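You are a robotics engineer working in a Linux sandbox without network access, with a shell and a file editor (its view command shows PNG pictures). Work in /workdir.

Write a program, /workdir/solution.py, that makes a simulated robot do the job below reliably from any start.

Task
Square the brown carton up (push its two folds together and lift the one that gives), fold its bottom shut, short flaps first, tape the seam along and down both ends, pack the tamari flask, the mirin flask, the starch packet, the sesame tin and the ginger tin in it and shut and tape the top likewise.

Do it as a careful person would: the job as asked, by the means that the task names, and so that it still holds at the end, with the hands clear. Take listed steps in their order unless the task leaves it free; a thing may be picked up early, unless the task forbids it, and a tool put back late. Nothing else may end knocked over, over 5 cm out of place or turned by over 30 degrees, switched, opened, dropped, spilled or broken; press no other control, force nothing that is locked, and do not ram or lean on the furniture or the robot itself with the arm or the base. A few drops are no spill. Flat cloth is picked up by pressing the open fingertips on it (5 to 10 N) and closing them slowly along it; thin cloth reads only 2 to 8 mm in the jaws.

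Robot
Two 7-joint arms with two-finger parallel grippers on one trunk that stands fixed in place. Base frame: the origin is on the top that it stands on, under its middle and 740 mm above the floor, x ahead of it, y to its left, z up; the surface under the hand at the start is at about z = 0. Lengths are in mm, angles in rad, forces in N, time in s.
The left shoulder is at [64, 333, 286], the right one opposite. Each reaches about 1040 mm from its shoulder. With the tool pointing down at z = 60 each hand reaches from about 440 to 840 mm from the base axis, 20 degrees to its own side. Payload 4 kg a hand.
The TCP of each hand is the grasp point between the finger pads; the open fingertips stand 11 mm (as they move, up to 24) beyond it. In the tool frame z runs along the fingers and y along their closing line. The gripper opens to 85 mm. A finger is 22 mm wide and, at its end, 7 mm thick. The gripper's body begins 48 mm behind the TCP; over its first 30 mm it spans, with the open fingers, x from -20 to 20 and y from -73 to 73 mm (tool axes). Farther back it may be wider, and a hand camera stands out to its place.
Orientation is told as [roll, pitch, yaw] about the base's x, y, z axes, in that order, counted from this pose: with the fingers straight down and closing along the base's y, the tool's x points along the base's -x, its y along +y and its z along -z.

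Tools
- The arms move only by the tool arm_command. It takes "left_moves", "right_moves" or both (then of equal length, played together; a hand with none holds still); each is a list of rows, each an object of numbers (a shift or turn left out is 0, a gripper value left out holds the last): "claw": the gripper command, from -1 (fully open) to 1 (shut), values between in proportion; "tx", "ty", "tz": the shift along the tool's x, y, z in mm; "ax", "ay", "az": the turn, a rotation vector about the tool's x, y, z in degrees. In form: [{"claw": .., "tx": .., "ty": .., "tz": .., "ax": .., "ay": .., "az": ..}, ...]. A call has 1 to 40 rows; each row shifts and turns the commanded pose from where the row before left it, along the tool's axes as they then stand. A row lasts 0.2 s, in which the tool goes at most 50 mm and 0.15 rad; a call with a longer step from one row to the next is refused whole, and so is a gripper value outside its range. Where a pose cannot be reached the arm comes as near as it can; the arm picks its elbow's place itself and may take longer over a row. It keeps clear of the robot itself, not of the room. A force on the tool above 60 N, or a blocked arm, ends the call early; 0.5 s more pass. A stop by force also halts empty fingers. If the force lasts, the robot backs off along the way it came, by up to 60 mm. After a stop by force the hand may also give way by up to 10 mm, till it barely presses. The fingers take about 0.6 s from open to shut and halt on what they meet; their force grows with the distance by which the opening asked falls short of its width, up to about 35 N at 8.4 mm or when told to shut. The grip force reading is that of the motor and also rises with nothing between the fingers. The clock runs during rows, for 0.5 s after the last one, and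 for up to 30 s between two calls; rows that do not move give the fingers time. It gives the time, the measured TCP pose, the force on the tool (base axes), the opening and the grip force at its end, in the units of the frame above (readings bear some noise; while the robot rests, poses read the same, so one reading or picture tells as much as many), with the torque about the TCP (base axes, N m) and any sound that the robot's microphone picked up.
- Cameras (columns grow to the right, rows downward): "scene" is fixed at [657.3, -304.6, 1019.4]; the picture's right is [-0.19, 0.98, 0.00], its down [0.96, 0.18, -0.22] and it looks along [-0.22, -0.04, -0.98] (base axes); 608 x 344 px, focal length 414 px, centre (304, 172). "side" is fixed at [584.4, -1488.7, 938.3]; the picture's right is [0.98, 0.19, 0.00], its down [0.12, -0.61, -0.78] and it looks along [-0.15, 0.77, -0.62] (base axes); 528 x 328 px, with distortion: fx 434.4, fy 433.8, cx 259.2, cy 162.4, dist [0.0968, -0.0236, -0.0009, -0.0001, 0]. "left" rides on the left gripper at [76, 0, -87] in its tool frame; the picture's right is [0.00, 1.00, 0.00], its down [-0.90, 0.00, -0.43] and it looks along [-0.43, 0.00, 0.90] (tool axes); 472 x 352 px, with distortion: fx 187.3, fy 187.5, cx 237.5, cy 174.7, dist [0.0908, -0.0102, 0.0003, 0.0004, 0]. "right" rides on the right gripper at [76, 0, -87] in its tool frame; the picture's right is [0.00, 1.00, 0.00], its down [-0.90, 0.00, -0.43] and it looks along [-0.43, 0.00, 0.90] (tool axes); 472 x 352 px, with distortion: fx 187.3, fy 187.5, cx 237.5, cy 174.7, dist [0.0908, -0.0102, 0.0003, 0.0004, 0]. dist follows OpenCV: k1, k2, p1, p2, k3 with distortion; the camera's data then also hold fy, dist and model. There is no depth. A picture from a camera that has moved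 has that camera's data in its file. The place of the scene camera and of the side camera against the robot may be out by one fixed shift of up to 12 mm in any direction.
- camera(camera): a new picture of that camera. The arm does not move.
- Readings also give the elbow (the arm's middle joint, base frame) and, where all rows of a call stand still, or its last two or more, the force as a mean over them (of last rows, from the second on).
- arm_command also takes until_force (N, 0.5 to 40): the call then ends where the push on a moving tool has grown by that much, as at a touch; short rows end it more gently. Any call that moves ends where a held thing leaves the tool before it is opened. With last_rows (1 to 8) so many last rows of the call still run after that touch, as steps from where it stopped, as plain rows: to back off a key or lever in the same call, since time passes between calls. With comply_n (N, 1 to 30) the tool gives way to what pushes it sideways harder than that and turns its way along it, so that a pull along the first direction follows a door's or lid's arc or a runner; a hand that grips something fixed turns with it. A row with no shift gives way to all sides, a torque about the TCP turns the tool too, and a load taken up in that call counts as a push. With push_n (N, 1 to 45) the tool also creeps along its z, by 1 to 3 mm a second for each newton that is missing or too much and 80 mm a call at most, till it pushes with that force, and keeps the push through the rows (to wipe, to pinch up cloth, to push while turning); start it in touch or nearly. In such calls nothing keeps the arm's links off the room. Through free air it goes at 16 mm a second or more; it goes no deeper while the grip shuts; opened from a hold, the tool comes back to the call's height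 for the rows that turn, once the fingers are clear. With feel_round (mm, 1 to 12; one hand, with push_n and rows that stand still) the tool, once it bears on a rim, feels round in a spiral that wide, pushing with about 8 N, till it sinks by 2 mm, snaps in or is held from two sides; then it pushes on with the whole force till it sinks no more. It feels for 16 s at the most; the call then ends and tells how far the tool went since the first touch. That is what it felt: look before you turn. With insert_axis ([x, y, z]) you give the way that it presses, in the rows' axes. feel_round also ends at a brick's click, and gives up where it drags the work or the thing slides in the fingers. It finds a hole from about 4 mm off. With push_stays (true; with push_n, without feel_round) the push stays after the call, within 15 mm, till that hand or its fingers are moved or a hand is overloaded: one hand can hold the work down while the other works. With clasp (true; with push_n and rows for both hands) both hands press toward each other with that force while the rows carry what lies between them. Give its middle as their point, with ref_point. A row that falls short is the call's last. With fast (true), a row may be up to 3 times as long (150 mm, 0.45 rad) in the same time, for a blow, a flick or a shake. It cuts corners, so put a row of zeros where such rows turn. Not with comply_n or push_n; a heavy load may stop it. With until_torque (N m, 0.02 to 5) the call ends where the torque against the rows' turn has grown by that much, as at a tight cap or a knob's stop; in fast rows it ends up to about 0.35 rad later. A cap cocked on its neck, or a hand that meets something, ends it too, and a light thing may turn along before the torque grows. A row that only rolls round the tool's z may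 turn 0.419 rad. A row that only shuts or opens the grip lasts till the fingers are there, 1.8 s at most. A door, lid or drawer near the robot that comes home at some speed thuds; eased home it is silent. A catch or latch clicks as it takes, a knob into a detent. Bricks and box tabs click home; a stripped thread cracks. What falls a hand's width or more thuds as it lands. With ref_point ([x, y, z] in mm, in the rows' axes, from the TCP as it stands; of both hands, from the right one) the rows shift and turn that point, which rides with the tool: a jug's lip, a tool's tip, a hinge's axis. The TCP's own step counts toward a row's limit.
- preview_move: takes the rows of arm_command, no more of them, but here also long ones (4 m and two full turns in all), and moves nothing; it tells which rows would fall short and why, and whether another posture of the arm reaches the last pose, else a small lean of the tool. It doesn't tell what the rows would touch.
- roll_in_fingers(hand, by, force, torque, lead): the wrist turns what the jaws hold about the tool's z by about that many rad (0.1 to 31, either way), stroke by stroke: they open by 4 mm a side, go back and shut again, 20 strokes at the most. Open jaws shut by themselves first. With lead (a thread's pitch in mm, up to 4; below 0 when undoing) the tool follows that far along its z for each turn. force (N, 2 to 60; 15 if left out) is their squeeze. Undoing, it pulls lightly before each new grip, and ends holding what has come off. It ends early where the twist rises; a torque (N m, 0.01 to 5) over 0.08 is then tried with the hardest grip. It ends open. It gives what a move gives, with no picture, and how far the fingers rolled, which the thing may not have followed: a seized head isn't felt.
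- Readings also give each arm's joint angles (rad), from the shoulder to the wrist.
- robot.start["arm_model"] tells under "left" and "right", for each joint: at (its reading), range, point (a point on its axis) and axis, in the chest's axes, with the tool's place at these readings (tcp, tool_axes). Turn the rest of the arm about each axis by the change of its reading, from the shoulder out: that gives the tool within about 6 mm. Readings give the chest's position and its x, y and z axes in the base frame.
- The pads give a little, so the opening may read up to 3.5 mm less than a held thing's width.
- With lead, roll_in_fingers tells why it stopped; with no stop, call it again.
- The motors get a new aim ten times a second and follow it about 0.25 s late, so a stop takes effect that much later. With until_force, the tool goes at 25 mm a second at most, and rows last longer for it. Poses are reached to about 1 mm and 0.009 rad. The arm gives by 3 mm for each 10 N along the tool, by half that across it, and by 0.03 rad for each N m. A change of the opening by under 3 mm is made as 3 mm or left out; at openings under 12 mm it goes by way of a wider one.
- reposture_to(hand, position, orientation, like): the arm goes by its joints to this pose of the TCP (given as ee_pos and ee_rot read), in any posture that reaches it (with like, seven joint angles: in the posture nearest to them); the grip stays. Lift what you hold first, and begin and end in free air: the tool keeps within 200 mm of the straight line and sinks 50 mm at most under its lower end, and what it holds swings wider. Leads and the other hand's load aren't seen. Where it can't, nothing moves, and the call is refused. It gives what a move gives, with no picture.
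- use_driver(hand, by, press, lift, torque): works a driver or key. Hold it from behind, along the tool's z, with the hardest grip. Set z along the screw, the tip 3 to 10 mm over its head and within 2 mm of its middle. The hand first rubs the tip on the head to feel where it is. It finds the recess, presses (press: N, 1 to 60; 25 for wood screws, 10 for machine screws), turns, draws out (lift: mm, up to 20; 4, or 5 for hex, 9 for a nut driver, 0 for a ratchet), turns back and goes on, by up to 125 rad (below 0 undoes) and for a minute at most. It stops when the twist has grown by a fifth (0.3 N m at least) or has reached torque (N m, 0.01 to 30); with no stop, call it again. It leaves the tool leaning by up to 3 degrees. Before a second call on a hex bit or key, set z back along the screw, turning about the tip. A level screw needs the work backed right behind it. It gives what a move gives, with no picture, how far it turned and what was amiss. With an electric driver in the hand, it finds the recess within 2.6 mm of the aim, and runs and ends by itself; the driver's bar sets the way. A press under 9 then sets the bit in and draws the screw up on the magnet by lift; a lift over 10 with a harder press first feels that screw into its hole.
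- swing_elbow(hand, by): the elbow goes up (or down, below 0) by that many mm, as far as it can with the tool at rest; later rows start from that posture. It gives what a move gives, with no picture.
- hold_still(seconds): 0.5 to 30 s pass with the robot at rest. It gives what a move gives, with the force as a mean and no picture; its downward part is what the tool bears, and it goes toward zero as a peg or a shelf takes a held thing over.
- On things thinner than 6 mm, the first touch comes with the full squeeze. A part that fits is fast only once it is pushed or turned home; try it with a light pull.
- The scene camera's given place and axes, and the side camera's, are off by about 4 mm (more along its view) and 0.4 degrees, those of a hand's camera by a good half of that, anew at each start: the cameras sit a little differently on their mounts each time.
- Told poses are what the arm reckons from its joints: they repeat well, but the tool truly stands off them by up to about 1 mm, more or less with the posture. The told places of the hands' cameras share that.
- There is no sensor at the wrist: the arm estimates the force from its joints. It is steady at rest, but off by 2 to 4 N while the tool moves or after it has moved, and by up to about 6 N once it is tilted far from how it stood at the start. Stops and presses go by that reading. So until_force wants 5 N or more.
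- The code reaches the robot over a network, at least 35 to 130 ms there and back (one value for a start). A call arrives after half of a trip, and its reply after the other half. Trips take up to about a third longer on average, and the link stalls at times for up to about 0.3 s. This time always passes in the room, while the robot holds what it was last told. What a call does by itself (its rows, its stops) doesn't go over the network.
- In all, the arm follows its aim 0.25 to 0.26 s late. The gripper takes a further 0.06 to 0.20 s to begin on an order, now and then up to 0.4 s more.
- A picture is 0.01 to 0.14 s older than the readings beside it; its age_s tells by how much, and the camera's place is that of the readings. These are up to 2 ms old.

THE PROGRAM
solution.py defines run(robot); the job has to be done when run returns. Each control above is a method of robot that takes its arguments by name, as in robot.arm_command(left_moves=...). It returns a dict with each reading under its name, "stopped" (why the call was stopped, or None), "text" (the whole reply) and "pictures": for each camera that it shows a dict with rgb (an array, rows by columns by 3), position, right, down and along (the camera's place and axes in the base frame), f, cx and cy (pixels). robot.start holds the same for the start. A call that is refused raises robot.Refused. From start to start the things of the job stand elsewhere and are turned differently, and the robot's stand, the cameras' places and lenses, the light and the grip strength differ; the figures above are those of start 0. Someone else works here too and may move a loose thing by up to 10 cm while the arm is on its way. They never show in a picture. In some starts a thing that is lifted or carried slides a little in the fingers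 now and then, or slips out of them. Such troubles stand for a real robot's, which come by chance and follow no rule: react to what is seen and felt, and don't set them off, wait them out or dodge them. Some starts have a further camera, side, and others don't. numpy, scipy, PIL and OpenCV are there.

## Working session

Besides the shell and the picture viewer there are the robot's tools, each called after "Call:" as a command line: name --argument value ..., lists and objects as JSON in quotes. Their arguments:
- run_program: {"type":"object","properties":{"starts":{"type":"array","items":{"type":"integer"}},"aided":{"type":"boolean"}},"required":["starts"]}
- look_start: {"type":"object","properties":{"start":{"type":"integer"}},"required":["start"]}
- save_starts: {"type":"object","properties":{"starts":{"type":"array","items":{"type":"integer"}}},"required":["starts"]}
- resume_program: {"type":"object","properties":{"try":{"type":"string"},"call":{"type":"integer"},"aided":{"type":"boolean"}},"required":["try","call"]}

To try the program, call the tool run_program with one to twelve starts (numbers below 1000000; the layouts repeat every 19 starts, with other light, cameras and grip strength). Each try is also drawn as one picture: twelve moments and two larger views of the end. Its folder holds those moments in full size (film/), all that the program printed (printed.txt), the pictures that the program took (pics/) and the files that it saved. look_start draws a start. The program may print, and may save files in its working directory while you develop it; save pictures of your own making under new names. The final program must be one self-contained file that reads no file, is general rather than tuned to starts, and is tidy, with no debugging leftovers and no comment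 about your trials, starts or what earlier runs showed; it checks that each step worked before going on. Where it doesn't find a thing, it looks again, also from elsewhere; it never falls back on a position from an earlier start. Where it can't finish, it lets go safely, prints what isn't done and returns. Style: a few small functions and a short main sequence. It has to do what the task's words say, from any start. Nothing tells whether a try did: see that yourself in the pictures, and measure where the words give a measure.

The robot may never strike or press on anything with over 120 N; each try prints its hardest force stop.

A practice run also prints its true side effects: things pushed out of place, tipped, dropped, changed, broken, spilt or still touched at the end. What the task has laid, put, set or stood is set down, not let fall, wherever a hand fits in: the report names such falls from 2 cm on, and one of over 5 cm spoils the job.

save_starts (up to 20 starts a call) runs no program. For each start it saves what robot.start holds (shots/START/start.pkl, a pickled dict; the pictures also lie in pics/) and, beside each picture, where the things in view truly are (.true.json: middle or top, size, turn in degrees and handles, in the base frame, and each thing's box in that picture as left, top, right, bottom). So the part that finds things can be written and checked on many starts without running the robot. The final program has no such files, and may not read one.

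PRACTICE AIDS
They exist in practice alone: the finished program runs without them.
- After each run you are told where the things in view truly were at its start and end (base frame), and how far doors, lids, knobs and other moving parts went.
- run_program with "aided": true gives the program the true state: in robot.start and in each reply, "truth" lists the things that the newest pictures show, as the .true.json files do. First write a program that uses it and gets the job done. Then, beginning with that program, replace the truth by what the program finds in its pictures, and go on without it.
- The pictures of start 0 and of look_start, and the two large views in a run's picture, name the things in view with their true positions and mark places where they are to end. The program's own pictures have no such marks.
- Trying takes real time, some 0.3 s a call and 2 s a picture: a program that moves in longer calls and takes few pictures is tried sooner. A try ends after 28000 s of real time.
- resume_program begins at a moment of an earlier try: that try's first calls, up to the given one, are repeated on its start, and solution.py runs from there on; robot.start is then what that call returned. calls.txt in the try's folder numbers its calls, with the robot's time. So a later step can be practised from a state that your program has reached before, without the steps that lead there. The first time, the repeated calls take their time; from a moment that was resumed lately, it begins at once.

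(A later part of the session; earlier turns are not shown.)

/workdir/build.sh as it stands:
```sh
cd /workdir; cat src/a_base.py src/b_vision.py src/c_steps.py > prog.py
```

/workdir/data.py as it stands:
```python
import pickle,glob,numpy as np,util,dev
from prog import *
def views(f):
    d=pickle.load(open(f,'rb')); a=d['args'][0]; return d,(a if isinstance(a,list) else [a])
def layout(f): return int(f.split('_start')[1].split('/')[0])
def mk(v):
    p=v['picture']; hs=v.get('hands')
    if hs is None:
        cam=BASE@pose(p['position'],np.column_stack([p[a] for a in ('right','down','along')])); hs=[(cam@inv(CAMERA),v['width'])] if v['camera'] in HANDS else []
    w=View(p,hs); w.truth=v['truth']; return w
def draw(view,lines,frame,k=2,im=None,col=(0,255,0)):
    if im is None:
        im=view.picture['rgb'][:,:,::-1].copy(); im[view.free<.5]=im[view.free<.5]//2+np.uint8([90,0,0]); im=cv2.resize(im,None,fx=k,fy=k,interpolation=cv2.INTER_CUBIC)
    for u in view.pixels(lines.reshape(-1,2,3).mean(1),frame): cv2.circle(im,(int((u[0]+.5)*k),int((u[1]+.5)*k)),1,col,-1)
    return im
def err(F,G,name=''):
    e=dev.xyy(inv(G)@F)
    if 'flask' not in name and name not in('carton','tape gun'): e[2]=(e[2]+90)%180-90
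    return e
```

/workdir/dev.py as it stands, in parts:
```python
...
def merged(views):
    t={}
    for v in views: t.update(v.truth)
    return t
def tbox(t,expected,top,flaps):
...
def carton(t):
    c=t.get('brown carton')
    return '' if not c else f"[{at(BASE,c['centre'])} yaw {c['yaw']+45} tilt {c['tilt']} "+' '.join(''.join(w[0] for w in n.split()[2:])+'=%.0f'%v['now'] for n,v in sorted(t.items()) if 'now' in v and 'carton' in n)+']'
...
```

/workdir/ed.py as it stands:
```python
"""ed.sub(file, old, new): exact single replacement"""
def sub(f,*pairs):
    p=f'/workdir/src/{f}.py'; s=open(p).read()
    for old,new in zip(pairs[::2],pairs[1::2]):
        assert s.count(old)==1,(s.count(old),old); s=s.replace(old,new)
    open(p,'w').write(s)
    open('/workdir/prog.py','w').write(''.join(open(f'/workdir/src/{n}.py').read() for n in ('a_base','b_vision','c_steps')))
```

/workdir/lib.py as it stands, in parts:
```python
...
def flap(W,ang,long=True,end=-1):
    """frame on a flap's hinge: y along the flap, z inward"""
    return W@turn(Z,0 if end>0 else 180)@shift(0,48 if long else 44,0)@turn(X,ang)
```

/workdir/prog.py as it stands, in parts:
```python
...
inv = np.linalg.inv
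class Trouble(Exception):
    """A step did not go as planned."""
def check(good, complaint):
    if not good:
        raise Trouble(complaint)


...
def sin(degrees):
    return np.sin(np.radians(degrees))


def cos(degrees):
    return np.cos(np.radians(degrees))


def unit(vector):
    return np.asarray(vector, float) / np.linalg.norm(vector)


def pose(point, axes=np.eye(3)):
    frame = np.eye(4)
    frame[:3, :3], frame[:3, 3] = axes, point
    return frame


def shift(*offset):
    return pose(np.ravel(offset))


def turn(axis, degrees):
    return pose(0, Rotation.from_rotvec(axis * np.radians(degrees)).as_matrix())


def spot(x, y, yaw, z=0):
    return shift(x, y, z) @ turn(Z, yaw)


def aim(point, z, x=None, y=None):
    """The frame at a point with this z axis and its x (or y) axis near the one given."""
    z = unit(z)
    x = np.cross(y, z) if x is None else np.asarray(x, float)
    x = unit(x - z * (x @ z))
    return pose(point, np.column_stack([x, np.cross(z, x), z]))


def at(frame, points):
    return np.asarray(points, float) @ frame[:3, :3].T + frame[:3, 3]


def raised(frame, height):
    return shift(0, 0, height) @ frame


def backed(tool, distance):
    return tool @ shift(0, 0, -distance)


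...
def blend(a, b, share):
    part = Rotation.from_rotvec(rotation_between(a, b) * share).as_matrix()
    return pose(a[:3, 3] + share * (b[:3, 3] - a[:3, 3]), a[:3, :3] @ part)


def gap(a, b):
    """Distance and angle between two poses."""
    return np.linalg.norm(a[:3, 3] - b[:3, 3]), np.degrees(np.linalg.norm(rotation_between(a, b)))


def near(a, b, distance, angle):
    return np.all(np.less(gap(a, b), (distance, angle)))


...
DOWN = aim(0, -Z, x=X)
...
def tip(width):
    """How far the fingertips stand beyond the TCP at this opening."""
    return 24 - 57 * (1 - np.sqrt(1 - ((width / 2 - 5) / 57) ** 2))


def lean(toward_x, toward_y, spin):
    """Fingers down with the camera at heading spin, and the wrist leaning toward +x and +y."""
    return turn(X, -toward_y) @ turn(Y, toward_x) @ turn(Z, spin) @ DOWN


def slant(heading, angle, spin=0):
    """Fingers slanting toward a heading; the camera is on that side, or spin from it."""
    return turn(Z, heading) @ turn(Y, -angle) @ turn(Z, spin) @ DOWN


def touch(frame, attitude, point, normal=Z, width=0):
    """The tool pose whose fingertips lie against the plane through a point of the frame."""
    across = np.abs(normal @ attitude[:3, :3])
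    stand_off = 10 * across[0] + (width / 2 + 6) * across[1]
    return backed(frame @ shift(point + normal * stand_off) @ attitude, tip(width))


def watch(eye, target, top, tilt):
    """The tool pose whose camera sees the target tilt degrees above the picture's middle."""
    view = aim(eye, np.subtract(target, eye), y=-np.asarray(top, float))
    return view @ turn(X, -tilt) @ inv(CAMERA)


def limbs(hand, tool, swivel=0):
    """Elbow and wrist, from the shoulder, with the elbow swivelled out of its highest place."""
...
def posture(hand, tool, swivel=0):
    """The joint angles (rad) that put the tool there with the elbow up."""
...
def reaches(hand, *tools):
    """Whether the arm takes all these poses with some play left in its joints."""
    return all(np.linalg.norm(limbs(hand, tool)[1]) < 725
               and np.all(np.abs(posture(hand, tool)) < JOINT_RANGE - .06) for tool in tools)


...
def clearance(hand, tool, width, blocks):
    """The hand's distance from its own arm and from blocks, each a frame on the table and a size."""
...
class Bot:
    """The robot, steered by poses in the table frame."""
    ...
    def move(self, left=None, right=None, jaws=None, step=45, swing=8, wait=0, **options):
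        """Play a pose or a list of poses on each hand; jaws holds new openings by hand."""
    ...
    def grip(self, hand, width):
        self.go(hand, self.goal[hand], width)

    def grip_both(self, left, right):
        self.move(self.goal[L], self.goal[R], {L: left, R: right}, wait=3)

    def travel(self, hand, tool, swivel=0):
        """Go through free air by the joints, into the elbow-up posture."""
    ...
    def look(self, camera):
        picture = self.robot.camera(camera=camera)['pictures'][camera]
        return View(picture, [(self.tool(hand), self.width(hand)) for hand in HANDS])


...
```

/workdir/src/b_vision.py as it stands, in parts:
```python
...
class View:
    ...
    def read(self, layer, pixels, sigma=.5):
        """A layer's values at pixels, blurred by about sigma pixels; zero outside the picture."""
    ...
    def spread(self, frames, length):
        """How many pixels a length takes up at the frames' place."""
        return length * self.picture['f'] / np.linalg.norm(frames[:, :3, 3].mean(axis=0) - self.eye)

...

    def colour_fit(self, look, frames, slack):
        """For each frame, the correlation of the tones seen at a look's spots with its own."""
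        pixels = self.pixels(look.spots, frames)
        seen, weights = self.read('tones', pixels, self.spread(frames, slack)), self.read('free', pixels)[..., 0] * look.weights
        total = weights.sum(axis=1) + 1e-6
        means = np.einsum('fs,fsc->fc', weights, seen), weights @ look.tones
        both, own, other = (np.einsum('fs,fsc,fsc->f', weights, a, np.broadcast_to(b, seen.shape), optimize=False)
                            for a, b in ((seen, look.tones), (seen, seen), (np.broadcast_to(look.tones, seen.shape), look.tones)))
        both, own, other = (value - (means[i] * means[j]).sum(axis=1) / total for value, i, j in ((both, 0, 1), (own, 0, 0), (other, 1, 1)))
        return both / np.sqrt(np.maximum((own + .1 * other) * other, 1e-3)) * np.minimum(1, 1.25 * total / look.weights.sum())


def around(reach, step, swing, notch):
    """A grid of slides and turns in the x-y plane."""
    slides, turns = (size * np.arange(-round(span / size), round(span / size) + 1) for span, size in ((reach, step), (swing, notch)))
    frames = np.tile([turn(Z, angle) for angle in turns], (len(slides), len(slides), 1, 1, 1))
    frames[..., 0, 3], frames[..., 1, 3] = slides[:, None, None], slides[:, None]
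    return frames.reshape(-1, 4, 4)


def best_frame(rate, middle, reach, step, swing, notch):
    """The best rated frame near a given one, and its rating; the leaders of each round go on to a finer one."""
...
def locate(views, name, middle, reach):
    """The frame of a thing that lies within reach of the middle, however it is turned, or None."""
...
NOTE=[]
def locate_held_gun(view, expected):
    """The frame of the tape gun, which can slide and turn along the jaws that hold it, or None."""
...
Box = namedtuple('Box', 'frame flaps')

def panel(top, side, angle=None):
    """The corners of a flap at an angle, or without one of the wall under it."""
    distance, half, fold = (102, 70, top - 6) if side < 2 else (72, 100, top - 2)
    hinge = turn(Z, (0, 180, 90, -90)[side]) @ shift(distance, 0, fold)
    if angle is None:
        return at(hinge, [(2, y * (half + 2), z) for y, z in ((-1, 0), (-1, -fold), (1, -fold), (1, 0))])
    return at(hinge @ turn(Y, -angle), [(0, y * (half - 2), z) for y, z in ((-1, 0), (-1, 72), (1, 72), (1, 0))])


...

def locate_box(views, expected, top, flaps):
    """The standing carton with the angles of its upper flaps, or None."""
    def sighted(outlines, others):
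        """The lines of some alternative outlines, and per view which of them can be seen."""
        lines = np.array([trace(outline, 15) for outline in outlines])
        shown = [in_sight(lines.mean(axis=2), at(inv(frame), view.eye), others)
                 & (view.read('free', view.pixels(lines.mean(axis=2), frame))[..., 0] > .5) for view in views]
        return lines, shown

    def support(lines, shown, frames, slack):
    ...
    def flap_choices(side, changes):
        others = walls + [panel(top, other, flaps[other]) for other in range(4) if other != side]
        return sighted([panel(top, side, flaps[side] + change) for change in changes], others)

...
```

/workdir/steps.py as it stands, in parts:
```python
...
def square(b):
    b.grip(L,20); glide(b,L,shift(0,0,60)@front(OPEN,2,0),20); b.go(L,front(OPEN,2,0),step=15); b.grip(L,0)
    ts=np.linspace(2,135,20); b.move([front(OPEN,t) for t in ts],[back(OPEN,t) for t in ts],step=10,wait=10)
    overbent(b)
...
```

```bash
cd /workdir && python - <<'E'
from ed import sub
s=open('src/b_vision.py').read()
a=s.index('    def colour_fit'); b=s.index('def around')
s=s[:a]+'''    def colour_fit(self, look, frames, slack):
        """For each frame, the correlation of the tones seen at a look's spots with its own."""
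        def covariance(a, b):
            sums = [np.einsum('fs,fsc->fc', weights, values) for values in (a, b)]
            return np.einsum('fs,fsc,fsc->f', weights, a, b) - (sums[0] * sums[1]).sum(axis=1) / total

        pixels = self.pixels(look.spots, frames)
        seen = self.read('tones', pixels, self.spread(frames, slack))
        own = np.broadcast_to(look.tones, seen.shape)
        weights = self.read('free', pixels)[..., 0] * look.weights
        total = weights.sum(axis=1) + 1e-6
        contrast = covariance(own, own)
        scale = np.sqrt(np.maximum((covariance(seen, seen) + .1 * contrast) * contrast, 1e-3))
        return covariance(seen, own) / scale * np.minimum(1, 1.25 * total / look.weights.sum())


'''+s[b:]
s+='''

def is_taped(views, frame, top):
    """Whether a strip that is redder than the card beside it covers the seam and both ends."""
    def redness(point):
        view = min(views, key=lambda view: np.linalg.norm(view.eye - at(frame, point)))
        pixels = view.pixels(point + np.outer([0, -46, 46], Y), frame)
        strip, *card = view.read('tones', pixels, 1)[:, 1]
        return strip - np.mean(card)

    points = [(x, 0, top) for x in range(-90, 91, 30)] + [(x, 0, top - 26) for x in (-104, 104)]
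    NOTE.append(min(map(redness, points))); NOTE2[:] = map(redness, points)
    return min(map(redness, points)) > .05
NOTE2=[]
'''
open('src/b_vision.py','w').write(s)
sub('b_vision','def panel(top, side, angle=None):','def panel(top, side, angle=None, length=72):',
'((-1, 0), (-1, 72), (1, 72), (1, 0))','((-1, 0), (-1, length), (1, length), (1, 0))',
'''def locate_box(views, expected, top, flaps):
    """The standing carton with the angles of its upper flaps, or None."""''','''def locate_box(views, expected, top, flaps, bare=72):
    """The standing carton with the angles of its upper flaps, or None; bare is their untaped length."""''',
'[panel(top, side, flaps[side] + change) for change in changes]','[panel(top, side, flaps[side] + change, bare) for change in changes]')
E
cat > /tmp/t8.py <<'E'
import sys,time; sys.path.insert(0,'/workdir')
from data import *
import prog as P
np.set_printoptions(precision=2)
for f in ['012','233','239']:
    d,vs=views(glob.glob(f'runs/066*/see/{f}*')[0]); vs=[mk(v) for v in vs]; _,e,top,fl=d['args']
    b=locate_box(vs,e,top,fl,48); T=dev.tbox(dev.merged(vs),e,top,fl)
    print(f,P.NOTE[-1],b and err(b.frame,T.frame),b and b.flaps)
    print(is_taped(vs,b.frame,top),np.array(P.NOTE2))
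    if f=='012':
        d,vs=views(glob.glob(f'runs/066*/see/015*')[0]); print(is_taped([mk(v) for v in vs],b.frame,top),np.array(P.NOTE2))
d,vs=views(glob.glob(f'runs/066*/see/195*')[0]); print('untaped',is_taped([mk(v) for v in vs],d['result']['box'][0],100),np.array(P.NOTE2))
E
python /tmp/t8.py
```

```text
012 0.6533519008703399 [-3.12  2.09 -0.76] (90, 90, np.int64(90), np.int64(90))
True [0.17 0.18 0.19 0.19 0.17 0.14 0.08 0.07 0.13]
True [0.21 0.2  0.2  0.19 0.2  0.18 0.08 0.18 0.13]
233 0.6191496447652275 [-2.5   0.45  0.4 ] (90, 90, np.int64(90), np.int64(90))
False [ 0.12  0.16  0.18  0.19  0.13  0.08 -0.    0.09  0.1 ]
239 0.567797996951517 [-2.67  0.19  0.47] (90, 90, np.int64(90), np.int64(90))
False [ 0.07  0.14  0.16  0.19  0.08  0.01 -0.07  0.07  0.1 ]
untaped False [-0.04  0.07  0.   -0.01  0.    0.01  0.01  0.15  0.  ]
```

```bash
cd /workdir && python - <<'E'
from ed import sub
s=open('src/b_vision.py').read()
a=s.index('def is_taped')
s=s[:a]+'''def is_taped(views, frame, top):
    """Whether a strip that is redder than the card beside it covers the seam and both ends."""
    def redness(view, point):
        reds = view.read('tones', view.pixels(point + np.outer([-10, 10, -46, 46], Y), frame), 1)[:, 1]
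        return reds[:2].min() - reds[2:].mean()

    places = [([x, 0, top], Z) for x in range(-90, 91, 30)]
    places += [([104 * side, 0, top - 26], side * X) for side in (1, -1)]
    NOTE2[:] = [max(redness(view, point) for view in views if (at(inv(frame), view.eye) - point) @ normal > 0) for point, normal in places]; NOTE.append(min(NOTE2))
    return all(any(redness(view, point) > .04 for view in views
                   if (at(inv(frame), view.eye) - point) @ normal > 0) for point, normal in places)
NOTE2=[]
'''
open('src/b_vision.py','w').write(s)
E
sh build.sh; sed -i 's/^d,vs=views(glob.glob(f.runs.066..see.195.*$//' /tmp/t8.py; python /tmp/t8.py
```

```text
012 0.6533519008703399 [-3.12  2.09 -0.76] (90, 90, np.int64(90), np.int64(90))
True [0.19 0.19 0.19 0.19 0.2  0.2  0.2  0.13 0.07]
True [0.2  0.2  0.2  0.19 0.19 0.15 0.08 0.13 0.17]
233 0.6191496447652275 [-2.5   0.45  0.4 ] (90, 90, np.int64(90), np.int64(90))
True [0.19 0.18 0.18 0.19 0.2  0.2  0.2  0.11 0.09]
239 0.567797996951517 [-2.67  0.19  0.47] (90, 90, np.int64(90), np.int64(90))
True [0.18 0.17 0.16 0.18 0.19 0.2  0.2  0.1  0.07]
```

```bash
cd /workdir && cp src/c_steps.py old/c_steps_v7.py && cp src/b_vision.py old/b_vision_v7.py && cat > src/c_steps.py <<'E'

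# ---------------------------------------------------------------- finding things, and trying again

OPENING, WORK, LANDING = spot(230, 225, 105), spot(250, 145, 120), spot(265, 160, 85)
CARTON_AREA, GUN_AREA, GOODS_AREA = shift(800, -50, 0), shift(1030, 0, 0), shift(560, -20, 0)
LOOKOUT = {L: watch([130, 340, 430], [235, 150, 90], -Z, 10),
           R: watch([430, 60, 430], [235, 150, 90], -Z, 10)}
REST = shift(-30, 270, 400) @ lean(0, 0, 90)


def toward_shoulder(tool):
    """The pose, drawn in toward the right shoulder as far as the arm's reach asks."""
    wrist = limbs(R, tool)[1]
    return shift(-unit(wrist) * max(0, np.linalg.norm(wrist) - 715)) @ tool


def survey(bot, *names):
    """Look the table over from above until the places of these things are known."""
    usual = {'carton': CARTON_AREA, 'tape gun': GUN_AREA}.get(names[0], GOODS_AREA)
    first, second = ((-110, -80), (50, 10)), ((-120, 60), (20, -130))
    rounds = [(usual, first, 250), (usual, second, 340)]
    rounds += [(area, first, 340) for area in (GOODS_AREA, CARTON_AREA) if area is not usual]
    bot.grip(R, 85)
    for area, stations, reach in rounds:
        views = []
        for x, y in stations:
            tool = watch([x, y, 470], [x / 2, y / 2 + 10, 0], Y, 12)
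            bot.travel(R, toward_shoulder(area @ tool))
            views.append(bot.look(R))
        for name in names:
            frame = None if name in bot.places else locate(views, name, area, reach)
            if frame is not None:
                bot.places[name] = frame
        missing = [name for name in names if name not in bot.places]
        if not missing:
            return
    raise Trouble('cannot find the ' + ', the '.join(missing))


def close_in(bot, name, hover):
    """Bring the right hand to hover(frame) until its camera finds the thing where it is expected."""
    for _ in range(4):
        if name not in bot.places:
            survey(bot, name)
        expected = bot.places.pop(name)
        bot.travel(R, hover(expected))
        seen = locate([bot.look(R)], name, expected, 110)
        if seen is not None:
            bot.places[name] = seen
            if gap(seen, expected)[0] < 15:
                if not near(hover(seen), hover(expected), 40, 15):
                    bot.travel(R, hover(seen))
                return seen
    raise Trouble(f'cannot make out the {name} from close by')


def find_box(bot, expected, hands=(R, L), **options):
    """The standing carton as it now is, seen by the hands that are free."""
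    for rise in (0, 70):
        for hand in hands:
            bot.grip(hand, 85)
            bot.travel(hand, raised(LOOKOUT[hand], rise))
        box = locate_box([bot.look(hand) for hand in hands], expected, **options)
        if box:
            return box
    raise Trouble('cannot find the standing carton')


def back_off(bot, hands=HANDS):
    """Set down what is still carried, let go, and draw the hands up out of the way."""
    if bot.carrying == 'tape gun' and bot.width(R) > 15:
        stow_gun(bot)
    if bot.carrying and bot.width(R) > 2:
        bot.feel(R, raised(bot.goal[R], 20 - bot.goal[R][2, 3]))
    bot.carrying = None
    for hand in hands:
        tool = bot.goal[hand] = bot.tool(hand)
        if tool[2, 3] < 300:
            bot.grip(hand, min(85, bot.width(hand) + 12))
            clear = raised(backed(tool, 40), 300 - tool[2, 3])
            bot.go(hand, [backed(tool, 40), toward_shoulder(clear) if hand == R else clear], step=25)


def retry(step, bot, *box, hands=HANDS):
    """Run a step; after trouble back off, look at the standing carton if one is given, and repeat."""
    for _ in range(3):
        try:
            return step(bot, *box)
        except Trouble as trouble:
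            print(f'Trying again: {trouble}.')
            back_off(bot, hands)
            box = [find_box(bot, expected) for expected in box]
    return step(bot, *box)


# ---------------------------------------------------------------- squaring up
# The flat carton's frame lies under its middle, y pointing from the bottom flaps to the top flaps.

UPSIDE_DOWN, UPRIGHT = 169, 100  # heights of the standing carton's upper folds


def pinch(hinge, along=0, slope=0):
    """The tool pose that pinches a flap; the hinge's y axis runs out along the flap."""
    return hinge @ shift(along, 55, 0) @ turn(Z, slope) @ aim(0, -Y, x=X)


def lying_flap(flat, angle):
    """Hinge of the flat carton's upper long bottom flap."""
    return flat @ shift(70, -48, 11) @ turn(X, 180 - angle)


def standing_flap(frame, side, corner, angle):
    """Hinge of a long bottom flap when the carton stands on its top flaps, opened to a corner angle."""
    middle = side * (70 * np.array([cos(corner), sin(corner), 0]) + 2 * Y) + UPSIDE_DOWN * Z
    return frame @ shift(middle) @ turn(Z, 90 - 90 * side) @ turn(X, 90 - angle)


def close_on_flap(bot, hand):
    bot.grip(hand, 0)
    check(2 < bot.width(hand) < 6, 'the flap is not between the fingers')


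def raise_flap(bot):
    """Hold the flat carton down with one finger and bend a bottom flap up with the other."""
    def straddle(flat, roll, width, press, y=-29):
        """The hand rolled about its holding fingertip, which stands at y on the carton."""
        def tool(x, roll):
            hand = aim([0, -width / 2, tip(width)], -Z, x=X)
            return flat @ shift(x, y, 13 - press) @ turn(X, -roll) @ hand

        reached = (x for x in (60, 35, 10) if reaches(R, raised(tool(x, -5), 60), tool(x, 55)))
        return tool(next(reached, -10), roll)

    def hover(flat):
        return toward_shoulder(raised(straddle(flat, -5, 85, 0, -44), 150))

    bot.grip(R, 85)
    flat = close_in(bot, 'carton', hover)
    bot.go(R, straddle(flat, -5, 85, -15, -44))
    bot.go(R, [straddle(flat, -5, 85, -3, -44), straddle(flat, -5, 85, -3)], step=5)
    bot.go(R, straddle(flat, -5, 85, 6), step=5)
    for stage in ((-5, 81, 6), (10, 78, 7), (20, 74, 7), (30, 70, 9), (42, 67, 7), (55, 64, 5)):
        end = straddle(flat, *stage)
        bot.go(R, [blend(bot.goal[R], end, .5), end], stage[1] - 3, swing=4)
    check(bot.width(R) > 62, 'the flap slid off the finger')
    bot.go(R, straddle(flat, 55, 85, -3), 85, wait=3)
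    bot.places['carton'] = flat @ shift(0, 14, 0)
    bot.go(R, [backed(bot.goal[R], 30), hover(bot.places['carton'])])
    return close_in(bot, 'carton', hover)


def take_carton(bot, flat):
    """Pinch the raised flap; gives the hand's pose against the flap's hinge."""
    def approach(angle, along, slope):
        grasp = pinch(lying_flap(flat, angle), along, slope)
        return backed(grasp, 45), grasp

    choices = [(angle, along, slope) for angle in (30, 40, 50, 62)
               for slope in (0, 15, 28) for along in (0, -40, -75)]
    choice = next((choice for choice in choices if reaches(R, *approach(*choice))), None)
    check(choice, 'the carton lies out of reach')
    before, grasp = approach(*choice)
    bot.grip(R, min(85, 144 * sin(choice[0] - 26) + 18))
    bot.travel(R, toward_shoulder(raised(before, 70)))
    bot.go(R, before)
    bot.go(R, grasp, step=15)
    close_on_flap(bot, R)
    bot.carrying = 'carton'
    del bot.places['carton']
    return pinch(np.eye(4), *choice[1:])


def stand_carton(bot, grasp):
    """Carry the flat carton over the goods and stand it on its top flaps in front of both arms."""
    hinge = standing_flap(OPENING, -1, 2, 28)
    lying = bot.goal[R] @ inv(grasp)
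    hanging = aim([*lying[:2, 3], 255], np.cross(lying[:3, 0], Z), y=Z)
    lift = [pose(blend(lying, hanging, rise)[:3, 3], blend(lying, hanging, share)[:3, :3])
            for rise, share in ((.15, .05), (.6, .4), (1, 1))]
    bot.go(R, [toward_shoulder(frame @ grasp) for frame in lift])
    for x, y, yaw in ((680, -120, -10), (490, 20, -35), (330, 150, -65)):
        bot.travel(R, spot(x, y, yaw, 255) @ turn(X, 90) @ grasp)
    bot.travel(R, raised(hinge @ grasp, 60))
    bot.go(R, hinge @ grasp, step=15)
    check(bot.width(R) > 2, 'the carton slipped out of the fingers')
    bot.grip(R, 13)
    bot.go(R, pinch(hinge), step=10, swing=4)
    close_on_flap(bot, R)


def unfold(bot):
    """Bring the two folds together until the corners are overbent, so that they stay square."""
    def hands(stations):
        return ([pinch(standing_flap(frame, 1, corner, 3), -70) for frame, corner in stations],
                [pinch(standing_flap(frame, -1, corner, 28)) for frame, corner in stations])

    grasp = pinch(standing_flap(OPENING, 1, 2, 0), -70)
    bot.grip(L, 20)
    bot.travel(L, raised(grasp, 60))
    bot.go(L, grasp, step=15)
    close_on_flap(bot, L)
    bot.move(*hands([(OPENING, corner) for corner in np.linspace(2, 135, 20)]), step=10, wait=10)
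    bot.move(*hands([(OPENING, corner) for corner in np.linspace(135, 90, 8)]), step=10)
    bot.move(*hands([(raised(blend(OPENING, WORK, share), 4 * sin(180 * share)), 90)
                     for share in np.linspace(0, 1, 6)]), step=10)
    bot.carrying = None
    bot.grip_both(20, 20)
    bot.move(backed(bot.goal[L], 70), backed(bot.goal[R], 70), step=20)


def square_up(bot, _):
    bot.go(L, pose([240, 220, 380], bot.goal[L][:3, :3]))
    bot.travel(L, REST)
    retry(lambda bot: stand_carton(bot, take_carton(bot, raise_flap(bot))), bot, hands=[R])
    retry(unfold, bot, hands=[L]) if 0 else unfold(bot)
    return find_box(bot, Box(WORK, UPSIDE_DOWN, (0, 0, 0, -26)))


# ---------------------------------------------------------------- folding the flaps

SHUT = 90, 90, 90, 90
HOLDING = slant(302, 26, 180)  # the left hand's attitude on the shut flaps


def shove(bot, box, goal):
    """Slide the open carton over the table by its short flaps."""
    def hands(frame, z):
        return [touch(frame, lean(0, 0, 180 + 90 * side), [102 * side, 0, box.top + z]) for side in (1, -1)]

    if near(box.frame, goal, 15, 6):
        return box
    bot.grip_both(40, 40)
    for hand, tool in zip((R, L), hands(box.frame, 100)[::-1]):
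        bot.travel(hand, tool)
    bot.move(*hands(box.frame, 30), step=20)
    bot.grip_both(0, 0)
    path = [hands(blend(box.frame, goal, share), 32) for share in np.linspace(0, 1, 8)]
    bot.move(*zip(*path), step=12, wait=2)
    bot.move(*hands(goal, 30), {L: 25, R: 25}, wait=2)
    bot.move(*hands(goal, 100))
    box = find_box(bot, box._replace(frame=goal))
    check(near(box.frame, goal, 15, 6), 'the carton did not slide into place')
    return box


def fold_short_flaps(bot, box):
    """Overbend both short flaps at once, so that they stay nearly shut and the carton in place."""
    def stroke(side, toward_x, toward_y):
        return [touch(box.frame, lean(toward_x * share, toward_y * share, 90 - 90 * side),
                      [side * (102 - inward), 0, box.top + z], 0 * Z)
                for inward, z, share in ((-28, 91, 0), (-28, 48, 0), (10, 46, .3), (35, 28, .7),
                                         (50, 1, 1), (52, -37, 1), (50, 1, 1), (50, 101, 1))]

    left, right = stroke(1, 25, 0), stroke(-1, -7, -4)
    bot.grip_both(0, 0)
    bot.travel(R, right[0])
    bot.travel(L, left[0], swivel=15)
    bot.move(left[1:5], right[1:5], step=12, wait=2)
    bot.move(left[5], right[5], step=8, wait=10)
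    bot.move(left[6:], right[6:], step=20)
    box = find_box(bot, box._replace(flaps=(70, 70, *box.flaps[2:])))
    check(min(box.flaps[:2]) > 45, 'a short flap did not fold')
    return box


def on_flap(box, side, attitude, x, angle, radius, off=0):
    """Fingertips against the outside of a long flap, at a radius from its fold."""
    normal = np.array([0, side * cos(angle), sin(angle)])
    point = np.array([x, side * (72 - radius * sin(angle)), box.top - 2 + radius * cos(angle)])
    return touch(box.frame, attitude, point + (2 + off) * normal, normal)


def fold_long_flaps(bot, box):
    """Fold the long flaps over the short ones, and leave the left hand holding both down."""
    def on_short_flaps(z):
        return touch(box.frame, slant(90, 15), [0, -36, box.top + z], width=85)

    def on_seam(z):
        return touch(box.frame, HOLDING, [-55, 0, box.top + z], width=65)

    left, right = partial(on_flap, box, 1, HOLDING, -20), partial(on_flap, box, -1, slant(38, 33), 35)
    first, second = box.flaps[2:]
    bot.grip_both(0, 85)
    bot.travel(L, left(first, 105, 4))
    bot.travel(R, on_short_flaps(100))
    bot.move([left(first, 64, 12)] * 2, [on_short_flaps(23), on_short_flaps(-30)], step=20)
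    sweep = [left(angle, 63 - angle / 4) for angle in np.linspace(first, 90, 16)]
    bot.go(L, [*sweep, left(90, 40, -4)], step=6, wait=2)
    bot.go(R, [on_short_flaps(18), on_short_flaps(100)], 85, step=20)
    bot.go(R, right(second, 105, 14), 0)
    sweep = [right(angle, 52 - angle / 20) for angle in np.linspace(second, 90, 12)]
    bot.go(R, [right(second, 55, 12), *sweep, right(90, 47, -4)], step=12, wait=2)
    bot.go(L, on_seam(1), 65, step=8, wait=2)
    bot.go(L, on_seam(-5), step=8, wait=2)
    bot.go(R, right(90, 27, 110))
    box = find_box(bot, box._replace(flaps=SHUT), hands=[R])
    check(min(box.flaps[2:]) > 75, 'a long flap is not shut')
    return box


# ---------------------------------------------------------------- taping
# The gun's frame lies in its middle, x from the handle to the roller, z along the roll's axle.

ROLLER = np.array([142, -50.5, 0])
GUN_GRASP = shift(-55, -17, -3.5) @ turn(Y, -39) @ DOWN
GUN_AT_HAND = spot(950, -25, 90, 29)
GUN_AIRBORNE = spot(800, -20, 90, 200) @ GUN_GRASP
TAIL = 46  # how far the tape runs down each end


def at_hand(gun):
    return reaches(R, gun @ GUN_GRASP, backed(gun @ GUN_GRASP, 60))


def slide_gun(bot, goal):
    """Press two fingertips on the roll and slide the gun over the table."""
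    def on_roll(frame, z):
        attitude = slant(-90, np.clip((frame[0, 3] - 930) / 5, 15, 52))
        return touch(frame, attitude, [38, -12, 25 + z], width=70)

    def hover(frame):
        return toward_shoulder(on_roll(frame, 130))

    bot.grip(R, 85)
    gun = close_in(bot, 'tape gun', hover)
    bot.homes.setdefault('tape gun', gun)
    if near(gun, goal, 15, 10):
        return
    bot.go(R, on_roll(gun, 15), 70)
    bot.go(R, on_roll(gun, -10), step=6, wait=2)
    bot.go(R, [on_roll(blend(gun, goal, share), -10) for share in np.linspace(0, 1, 16)], step=15, wait=2)
    bot.go(R, hover(goal), 85)
    bot.places['tape gun'] = goal
    check(near(close_in(bot, 'tape gun', hover), goal, 20, 15), 'the tape gun did not slide into place')


def fetch_gun(bot):
    """Take the gun by its handle, after sliding it nearer if it lies too far out for that."""
    def hover(frame):
        return toward_shoulder(raised(backed(frame @ GUN_GRASP, 60), 70))

    if 'tape gun' not in bot.places:
        survey(bot, 'tape gun')
    if not at_hand(bot.places['tape gun']):
        slide_gun(bot, GUN_AT_HAND)
    bot.grip(R, 85)
    gun = close_in(bot, 'tape gun', hover)
    check(at_hand(gun), 'the tape gun lies out of reach')
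    bot.go(R, backed(gun @ GUN_GRASP, 60), 55)
    bot.feel(R, gun @ GUN_GRASP)
    bot.grip(R, 0)
    check(18 < bot.width(R) < 27, 'the handle of the tape gun is not between the fingers')
    bot.carrying = 'tape gun'
    bot.homes.setdefault('tape gun', bot.places.pop('tape gun'))
    bot.go(R, raised(bot.goal[R], 20), step=10)
    bot.go(R, GUN_AIRBORNE)
    gun_grasp(bot)


def gun_grasp(bot):
    """The tool's pose in the frame of the gun that it holds."""
    gun = locate_held_gun(bot.look(R), bot.tool(R) @ inv(GUN_GRASP))
    check(gun is not None and bot.width(R) > 18, 'the tape gun slipped in the fingers')
    return inv(gun) @ bot.tool(R)


def stow_gun(bot):
    """Lay the gun down where it came from, or as near to that as the hand reaches."""
    place = bot.homes['tape gun'] if at_hand(bot.homes['tape gun']) else GUN_AT_HAND
    bot.goal[R] = bot.tool(R)
    if bot.goal[R][0, 3] < 520:
        bot.go(R, pose([520, 40, 300], blend(bot.goal[R], GUN_AIRBORNE, .4)[:3, :3]))
    bot.go(R, GUN_AIRBORNE)
    grasp = place @ gun_grasp(bot)
    bot.go(R, raised(grasp, 25))
    bot.feel(R, raised(grasp, -3), step=3)
    bot.carrying, bot.places['tape gun'] = None, place
    bot.grip(R, 55)
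    bot.go(R, [backed(grasp, 60), toward_shoulder(raised(backed(grasp, 60), 120))])


def run_tape(bot, box):
    """Roll the tape up the far end, along the seam and down the near end, and cut it off."""
    def gun(x, z, slope):
        """The gun with its roller at x and z from the middle of the top, its handle raised by slope."""
        return box.frame @ shift(x, 0, box.top + z) @ turn(Y, slope) @ aim(0, -Y, x=X) @ shift(-ROLLER)

    def roll(*stations, step=5, **options):
        path = []
        for a, b in zip(stations, stations[1:]):
            count = int(max(np.hypot(b[0] - a[0], b[1] - a[1]) / step, abs(b[2] - a[2]) / 2)) + 1
            path += [gun(*station) @ grasp for station in np.linspace(a, b, count + 1)[1:]]
        bot.go(R, path, **options)

    def hold(x, y, z):
        return touch(box.frame, HOLDING, [x, y, box.top + z], width=85)

    ready = gun(125, 60, 80) @ GUN_GRASP
    bot.go(R, [pose([420, 120, 380], blend(bot.goal[R], ready, .7)[:3, :3]), ready])
    grasp = gun_grasp(bot)
    roll((125, 60, 80), (127, 30, 82), (127, -TAIL, 82), step=20)
    roll((127, -TAIL, 82), (101, -TAIL, 82), step=3, wait=2)
    roll((101, -TAIL, 82), (101, -5, 82), (98, 3, 82), (60, 2, 80))
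    bot.go(L, [hold(-55, 0, 30), hold(40, 105, 70)], 85)
    roll((60, 2, 80), (-15, -1, 55), (-90, -4, 30.5))
    bot.go(L, [hold(45, 0, 30), hold(45, 0, -6)], step=15)
    roll((-90, -4, 30.5), (-105, -3, 30), (-112, -3, 30), (-117, -8, 30), (-117, -16, 30), step=3)
    press = dict(push_n=7, insert_axis=(box.frame[:3, 0] @ bot.goal[R][:3, :3]).tolist())
    bot.go(R, bot.goal[R], wait=4, **press)
    bot.go(R, raised(bot.goal[R], 16 - TAIL), step=4, **press)
    x, _, z = at(inv(box.frame) @ bot.goal[R] @ inv(grasp), ROLLER) - box.top * Z
    roll((x, z, 30), (x, z, 54))
    roll((x, z, 54), (x - 40, z, 54), (-170, 60, 50), step=20)
    bot.go(L, hold(45, 40, 150), 85)


def seal(bot, box):
    """Fold the upper flaps, short ones first, and tape the seam."""
    if min(box.flaps[:2]) < 45:
        box = fold_short_flaps(bot, shove(bot, box, WORK) if max(box.flaps) < 15 else box)
    box = fold_long_flaps(bot, box)
    retry(fetch_gun, bot, hands=[R])
    run_tape(bot, box)
    stow_gun(bot)
    box = find_box(bot, box, bare=48)
    bot.travel(R, box.frame @ watch([-205, -80, box.top + 130], [-100, 0, box.top - 30], -Z, 15))
    check(min(box.flaps[2:]) > 80 and is_taped([bot.look(hand) for hand in HANDS], box),
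          'the tape does not hold the seam')
    return box


def return_gun(bot, _):
    retry(partial(slide_gun, goal=bot.homes['tape gun']), bot, hands=[R])


# ---------------------------------------------------------------- turning over and packing

Good = namedtuple('Good', 'size slot attitude sidestep')
GOODS = {'tamari flask': Good((108, 33, 33), (72, -8, 8), lean(-25, 0, 90), 0),
         'mirin flask': Good((108, 33, 33), (34, -8, 8), lean(0, 0, 90), 12),
         'starch packet': Good((75, 45, 36), (-63, -8, 8), lean(25, 0, 90), 0),
         'sesame tin': Good((45, 45, 38), (-13, 33, 4), lean(0, -20, 0), 0),
         'ginger tin': Good((43, 43, 40), (-13, -33, 4), lean(0, 20, 0), 0)}
BACK_OF_TABLE = shift(800, 190, 0) @ turn(X, -27) @ shift(0, 50, 0), (720, 100, 300)


def turn_over(bot, box):
    """Clasp the carton between the left fingertips and the open right hand, and roll it over them."""
    def hands(middle, left_lean, right_lean, roll, off):
        edge = np.sign(90 - right_lean) * 10 * (1 - sin(right_lean))
        return (touch(middle, lean(-20, left_lean, 90), [0, 74 + off, -10 * sin(left_lean)], Y),
                touch(middle @ turn(Y, roll), lean(0, -right_lean, 90), [0, -74 - off, edge], -Y, 60))

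    def follow(*stations, off=-4, **options):
        path = [stations[0]]
        for a, b in zip(stations, stations[1:]):
            change = np.subtract(b[1:], a[1:])
            count = int(max(gap(a[0], b[0])[0] / 25, *np.abs(change) / 5)) + 1
            path += [(blend(a[0], b[0], share), *a[1:] + share * change)
                     for share in np.linspace(0, 1, count + 1)[1:]]
        bot.move(*zip(*[hands(*station, off) for station in path]), **options)

    start, aloft, end = raised(box.frame, 89), spot(295, 110, 68, 205), raised(LANDING, 80)
    bot.grip_both(0, 60)
    for hand, tool, height in zip(HANDS, hands(start, 20, 17, 0, 15), (110, 150)):
        bot.travel(hand, raised(tool, height))
    follow((start, 20, 17, 0), off=15)
    follow((start, 20, 17, 0), step=4, wait=2)
    follow((start, 20, 17, 0), (raised(start, 60), 20, 17, 0),
           (blend(raised(start, 110), aloft, .7), 22, 30, 0), (aloft, 34, 65, 25))
    follow((aloft, 34, 65, 25), (aloft, 34, 90, 90), (aloft, 34, 115, 155))
    follow((aloft, 34, 115, 155), (blend(aloft, end, .3), 26, 140, 180), (raised(end, 15), 20, 155, 180))
    follow((end, 20, 155, 180), step=4, wait=1)
    follow((end, 20, 155, 180), off=20, step=10)
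    follow((raised(end, 130), 20, 155, 180), off=20)
    return find_box(bot, Box(LANDING, UPRIGHT, (0, 0, 0, 0)))


def bend_long_flaps(bot, box, path, outcome):
    """Lead the fingertips along mirrored paths of points and normals, to leave the flaps at an angle."""
    def stroke(side):
        attitude, mirror = lean(-12 * (side > 0), 11 * side, 90 + 90 * side), np.array([1, side, 1])
        return [touch(box.frame, attitude, point * mirror, normal * mirror) for point, normal in path]

    left, right = stroke(1), stroke(-1)
    bot.grip_both(0, 0)
    bot.travel(R, right[0])
    bot.travel(L, left[0])
    bot.move(left[1:-2], right[1:-2], step=12, wait=5)
    bot.move(left[-2:], right[-2:], step=20)
    box = find_box(bot, box._replace(flaps=(*box.flaps[:2], outcome, outcome)))
    check(max(abs(flap - outcome) for flap in box.flaps[2:]) < 18, 'a long flap did not bend')
    return box


def splay(bot, box):
    """Bend the long flaps outward, out of the packing hand's way."""
    def inside(angle, radius=52, off=2):
        normal = np.array([0, -cos(angle), sin(angle)])
        return [0, 72 + radius * sin(angle), 98 + radius * cos(angle)] + off * normal, normal

    sweep = map(inside, [*range(0, 106, 7), 105, 105, 105, *range(91, 34, -14)])
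    return bend_long_flaps(bot, box, [inside(0, 110, 8), inside(0, 52, 8), *sweep, inside(35, 130)], -52)


def unsplay(bot, box):
    """Stand the long flaps up again."""
    def outside(angle, off=0, up=0):
        return np.array([0, 74 + 72 * sin(angle) + off, 80 + 72 * cos(angle) + up]), Y

    sweep = map(outside, np.linspace(62, 0, 10))
    path = [outside(62, 14, 90), outside(62, 14), *sweep, outside(0, 15), outside(0, 15, 60)]
    return bend_long_flaps(bot, box, path, -16)


def choose_grasp(name, frame, blocks):
    """The most upright grasp across a good that the arm reaches and that keeps clear of the blocks."""
    def drawback(choice):
        pitch, tool = choice
        room = clearance(R, tool, width + 20, blocks)
        return abs(pitch) / 8 + max(0, 10 - room) / 3 + abs(posture(R, tool)[6]) / 10

    length, width, height = GOODS[name].size
    choices = [(pitch, backed(frame @ spot(0, 0, yaw, height - 18) @ turn(Y, pitch) @ DOWN, tip(width)))
               for yaw in range(0, 360, 180 if length > width else 30) for pitch in range(-32, 33, 8)]
    choices = [(pitch, tool) for pitch, tool in choices
               if reaches(R, tool, backed(tool, 50), raised(tool, 110))]
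    check(choices, f'the {name} lies out of reach')
    return min(choices, key=drawback)[1]


def pick(bot, box, name):
    blocks = [(bot.places[other], GOODS[other].size) for other in GOODS
              if other != name and other in bot.places]
    blocks += [(box.frame, (218, 282, 150)), BACK_OF_TABLE]
    width = GOODS[name].size[1]
    bot.grip(R, 85)
    frame = close_in(bot, name, lambda frame: raised(choose_grasp(name, frame, blocks), 110))
    grasp = choose_grasp(name, frame, blocks)
    bot.go(R, backed(grasp, 50), width + 20)
    bot.feel(R, grasp)
    check(near(bot.goal[R], grasp, 6, 5), f'the fingers met something on the way to the {name}')
    bot.grip(R, 0)
    check(abs(bot.width(R) - width) < 6, f'the {name} is not between the fingers')
    bot.carrying = name
    del bot.places[name]
    bot.go(R, raised(grasp, 210))


def put(bot, box, name):
    """Lower the good onto its slot, the hand leaning away from the nearest wall."""
    def tool(aside=0):
        slope = gap(pose(0), aim(0, -attitude[:3, 2], x=X))[1]
        middle = np.add(slot, [-aside, 0, height / 2 * cos(slope) + width / 2 * sin(slope)])
        return backed(box.frame @ shift(middle) @ attitude, height / 2 - 18 + tip(width))

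    (_, width, height), slot, attitude, sidestep = GOODS[name]
    bot.travel(R, backed(tool(sidestep), 215))
    box = box._replace(frame=(locate_box([bot.look(hand) for hand in HANDS], box) or box).frame)
    bot.go(R, [backed(tool(sidestep), 200), backed(tool(sidestep), 50)], step=25)
    if sidestep:
        bot.feel(R, backed(tool(sidestep), 4))
    bot.feel(R, tool(), step=4)
    check(bot.width(R) > width - 6, f'the {name} slipped out of the fingers')
    bot.carrying = None
    bot.grip(R, width + 7)
    bot.go(R, backed(bot.goal[R], 30), step=8)
    bot.go(R, backed(bot.goal[R], 170))
    check(locate([bot.look(R)], name, box.frame @ shift(slot), 30) is not None,
          f'the {name} is not in the carton')
    return box


def pack_good(bot, box, name):
    bot.travel(L, REST)
    pick(bot, box, name)
    return put(bot, box, name)


def pack(bot, box):
    survey(bot, *GOODS)
    nearest = min(bot.places[name][0, 3] for name in GOODS)
    box = retry(partial(shove, goal=spot(np.clip(nearest - 210, 185, 265), 175, 85)), bot, box)
    box = retry(splay, bot, box)
    for name in GOODS:
        box = retry(partial(pack_good, name=name), bot, box)
    return retry(unsplay, bot, find_box(bot, box))


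# ---------------------------------------------------------------- the job

STAGES = (('squaring the carton up', square_up),
          ('shutting and taping its bottom', partial(retry, seal)),
          ('turning it over', turn_over),
          ('packing it', pack),
          ('shutting and taping its top', partial(retry, seal)),
          ('putting the tape gun back', return_gun))


def run(robot):
    bot, box = Bot(robot), None
    for index, (_, stage) in enumerate(STAGES):
        try:
            box = stage(bot, box)
        except Trouble as trouble:
            print(f'Stopped: {trouble}. Not done:', ', '.join(name for name, _ in STAGES[index:]) + '.')
            with suppress(Trouble):
                back_off(bot)
            return
    print('The carton is packed and taped shut.')
E
python - <<'E'
from ed import sub
sub('c_steps','    retry(unfold, bot, hands=[L]) if 0 else unfold(bot)\n','    unfold(bot)\n')
sub('a_base','from collections import namedtuple\n','from collections import namedtuple\nfrom contextlib import suppress\n',
'''        self.carrying = None

''','''        self.carrying = None
        self.places, self.homes = {}, {}  # where things were last seen, and where tools belong

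''','''            check(not stop, stop)

    def go(self, hand, path, width=None, **options):
        self.move(**{hand: path}, jaws={hand: width}, **options)
''','''            if stop and 'until_force' in options:
                return
            check(not stop, stop)

    def go(self, hand, path, width=None, **options):
        self.move(**{hand: path}, jaws={hand: width}, **options)

    def feel(self, hand, tool, step=5):
        """Go toward a pose, and stop at a touch."""
        self.go(hand, tool, step=step, until_force=9)
''')
sub('b_vision',"Box = namedtuple('Box', 'frame flaps')","Box = namedtuple('Box', 'frame top flaps')",
'def locate_box(views, expected, top, flaps, bare=72):','def locate_box(views, expected, bare=72):',
'    walls, flaps, frame = [panel(top, side) for side in range(4)], list(flaps), expected\n','    frame, top, flaps = expected.frame, expected.top, list(expected.flaps)\n    walls = [panel(top, side) for side in range(4)]\n',
'Box(frame, tuple(flaps))','Box(frame, top, tuple(flaps))',
'def is_taped(views, frame, top):','def is_taped(views, box):',
'    places = [([x, 0, top], Z)','    frame, top, _ = box\n    places = [([x, 0, top], Z)',
'''    frame, rating = best_frame(rate, middle, reach, min''','''    middle = raised(middle, look.level)
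    frame, rating = best_frame(rate, middle, reach, min''')
E
grep -n "Look\b\|floor" src/b_vision.py
```

```text
126:Look = namedtuple('Look', 'lines spots tones weights cell trust')
130:def painted(cell, trust, *faces, floor=0):
138:        layers = [(floor, GREY, .25)] + [(*face[1:], 1) for face, depth in zip(faces, depths) if depth > 0]
145:    return Look(np.vstack(lines), np.array(spots), tones(colours), np.float32(weights), cell, trust)
166:                             (disc(36.5, 9.5, 38), 26, RED), (disc(142, -50.5, 11.5), 26, (45, 45, 45)), floor=-29)}
```

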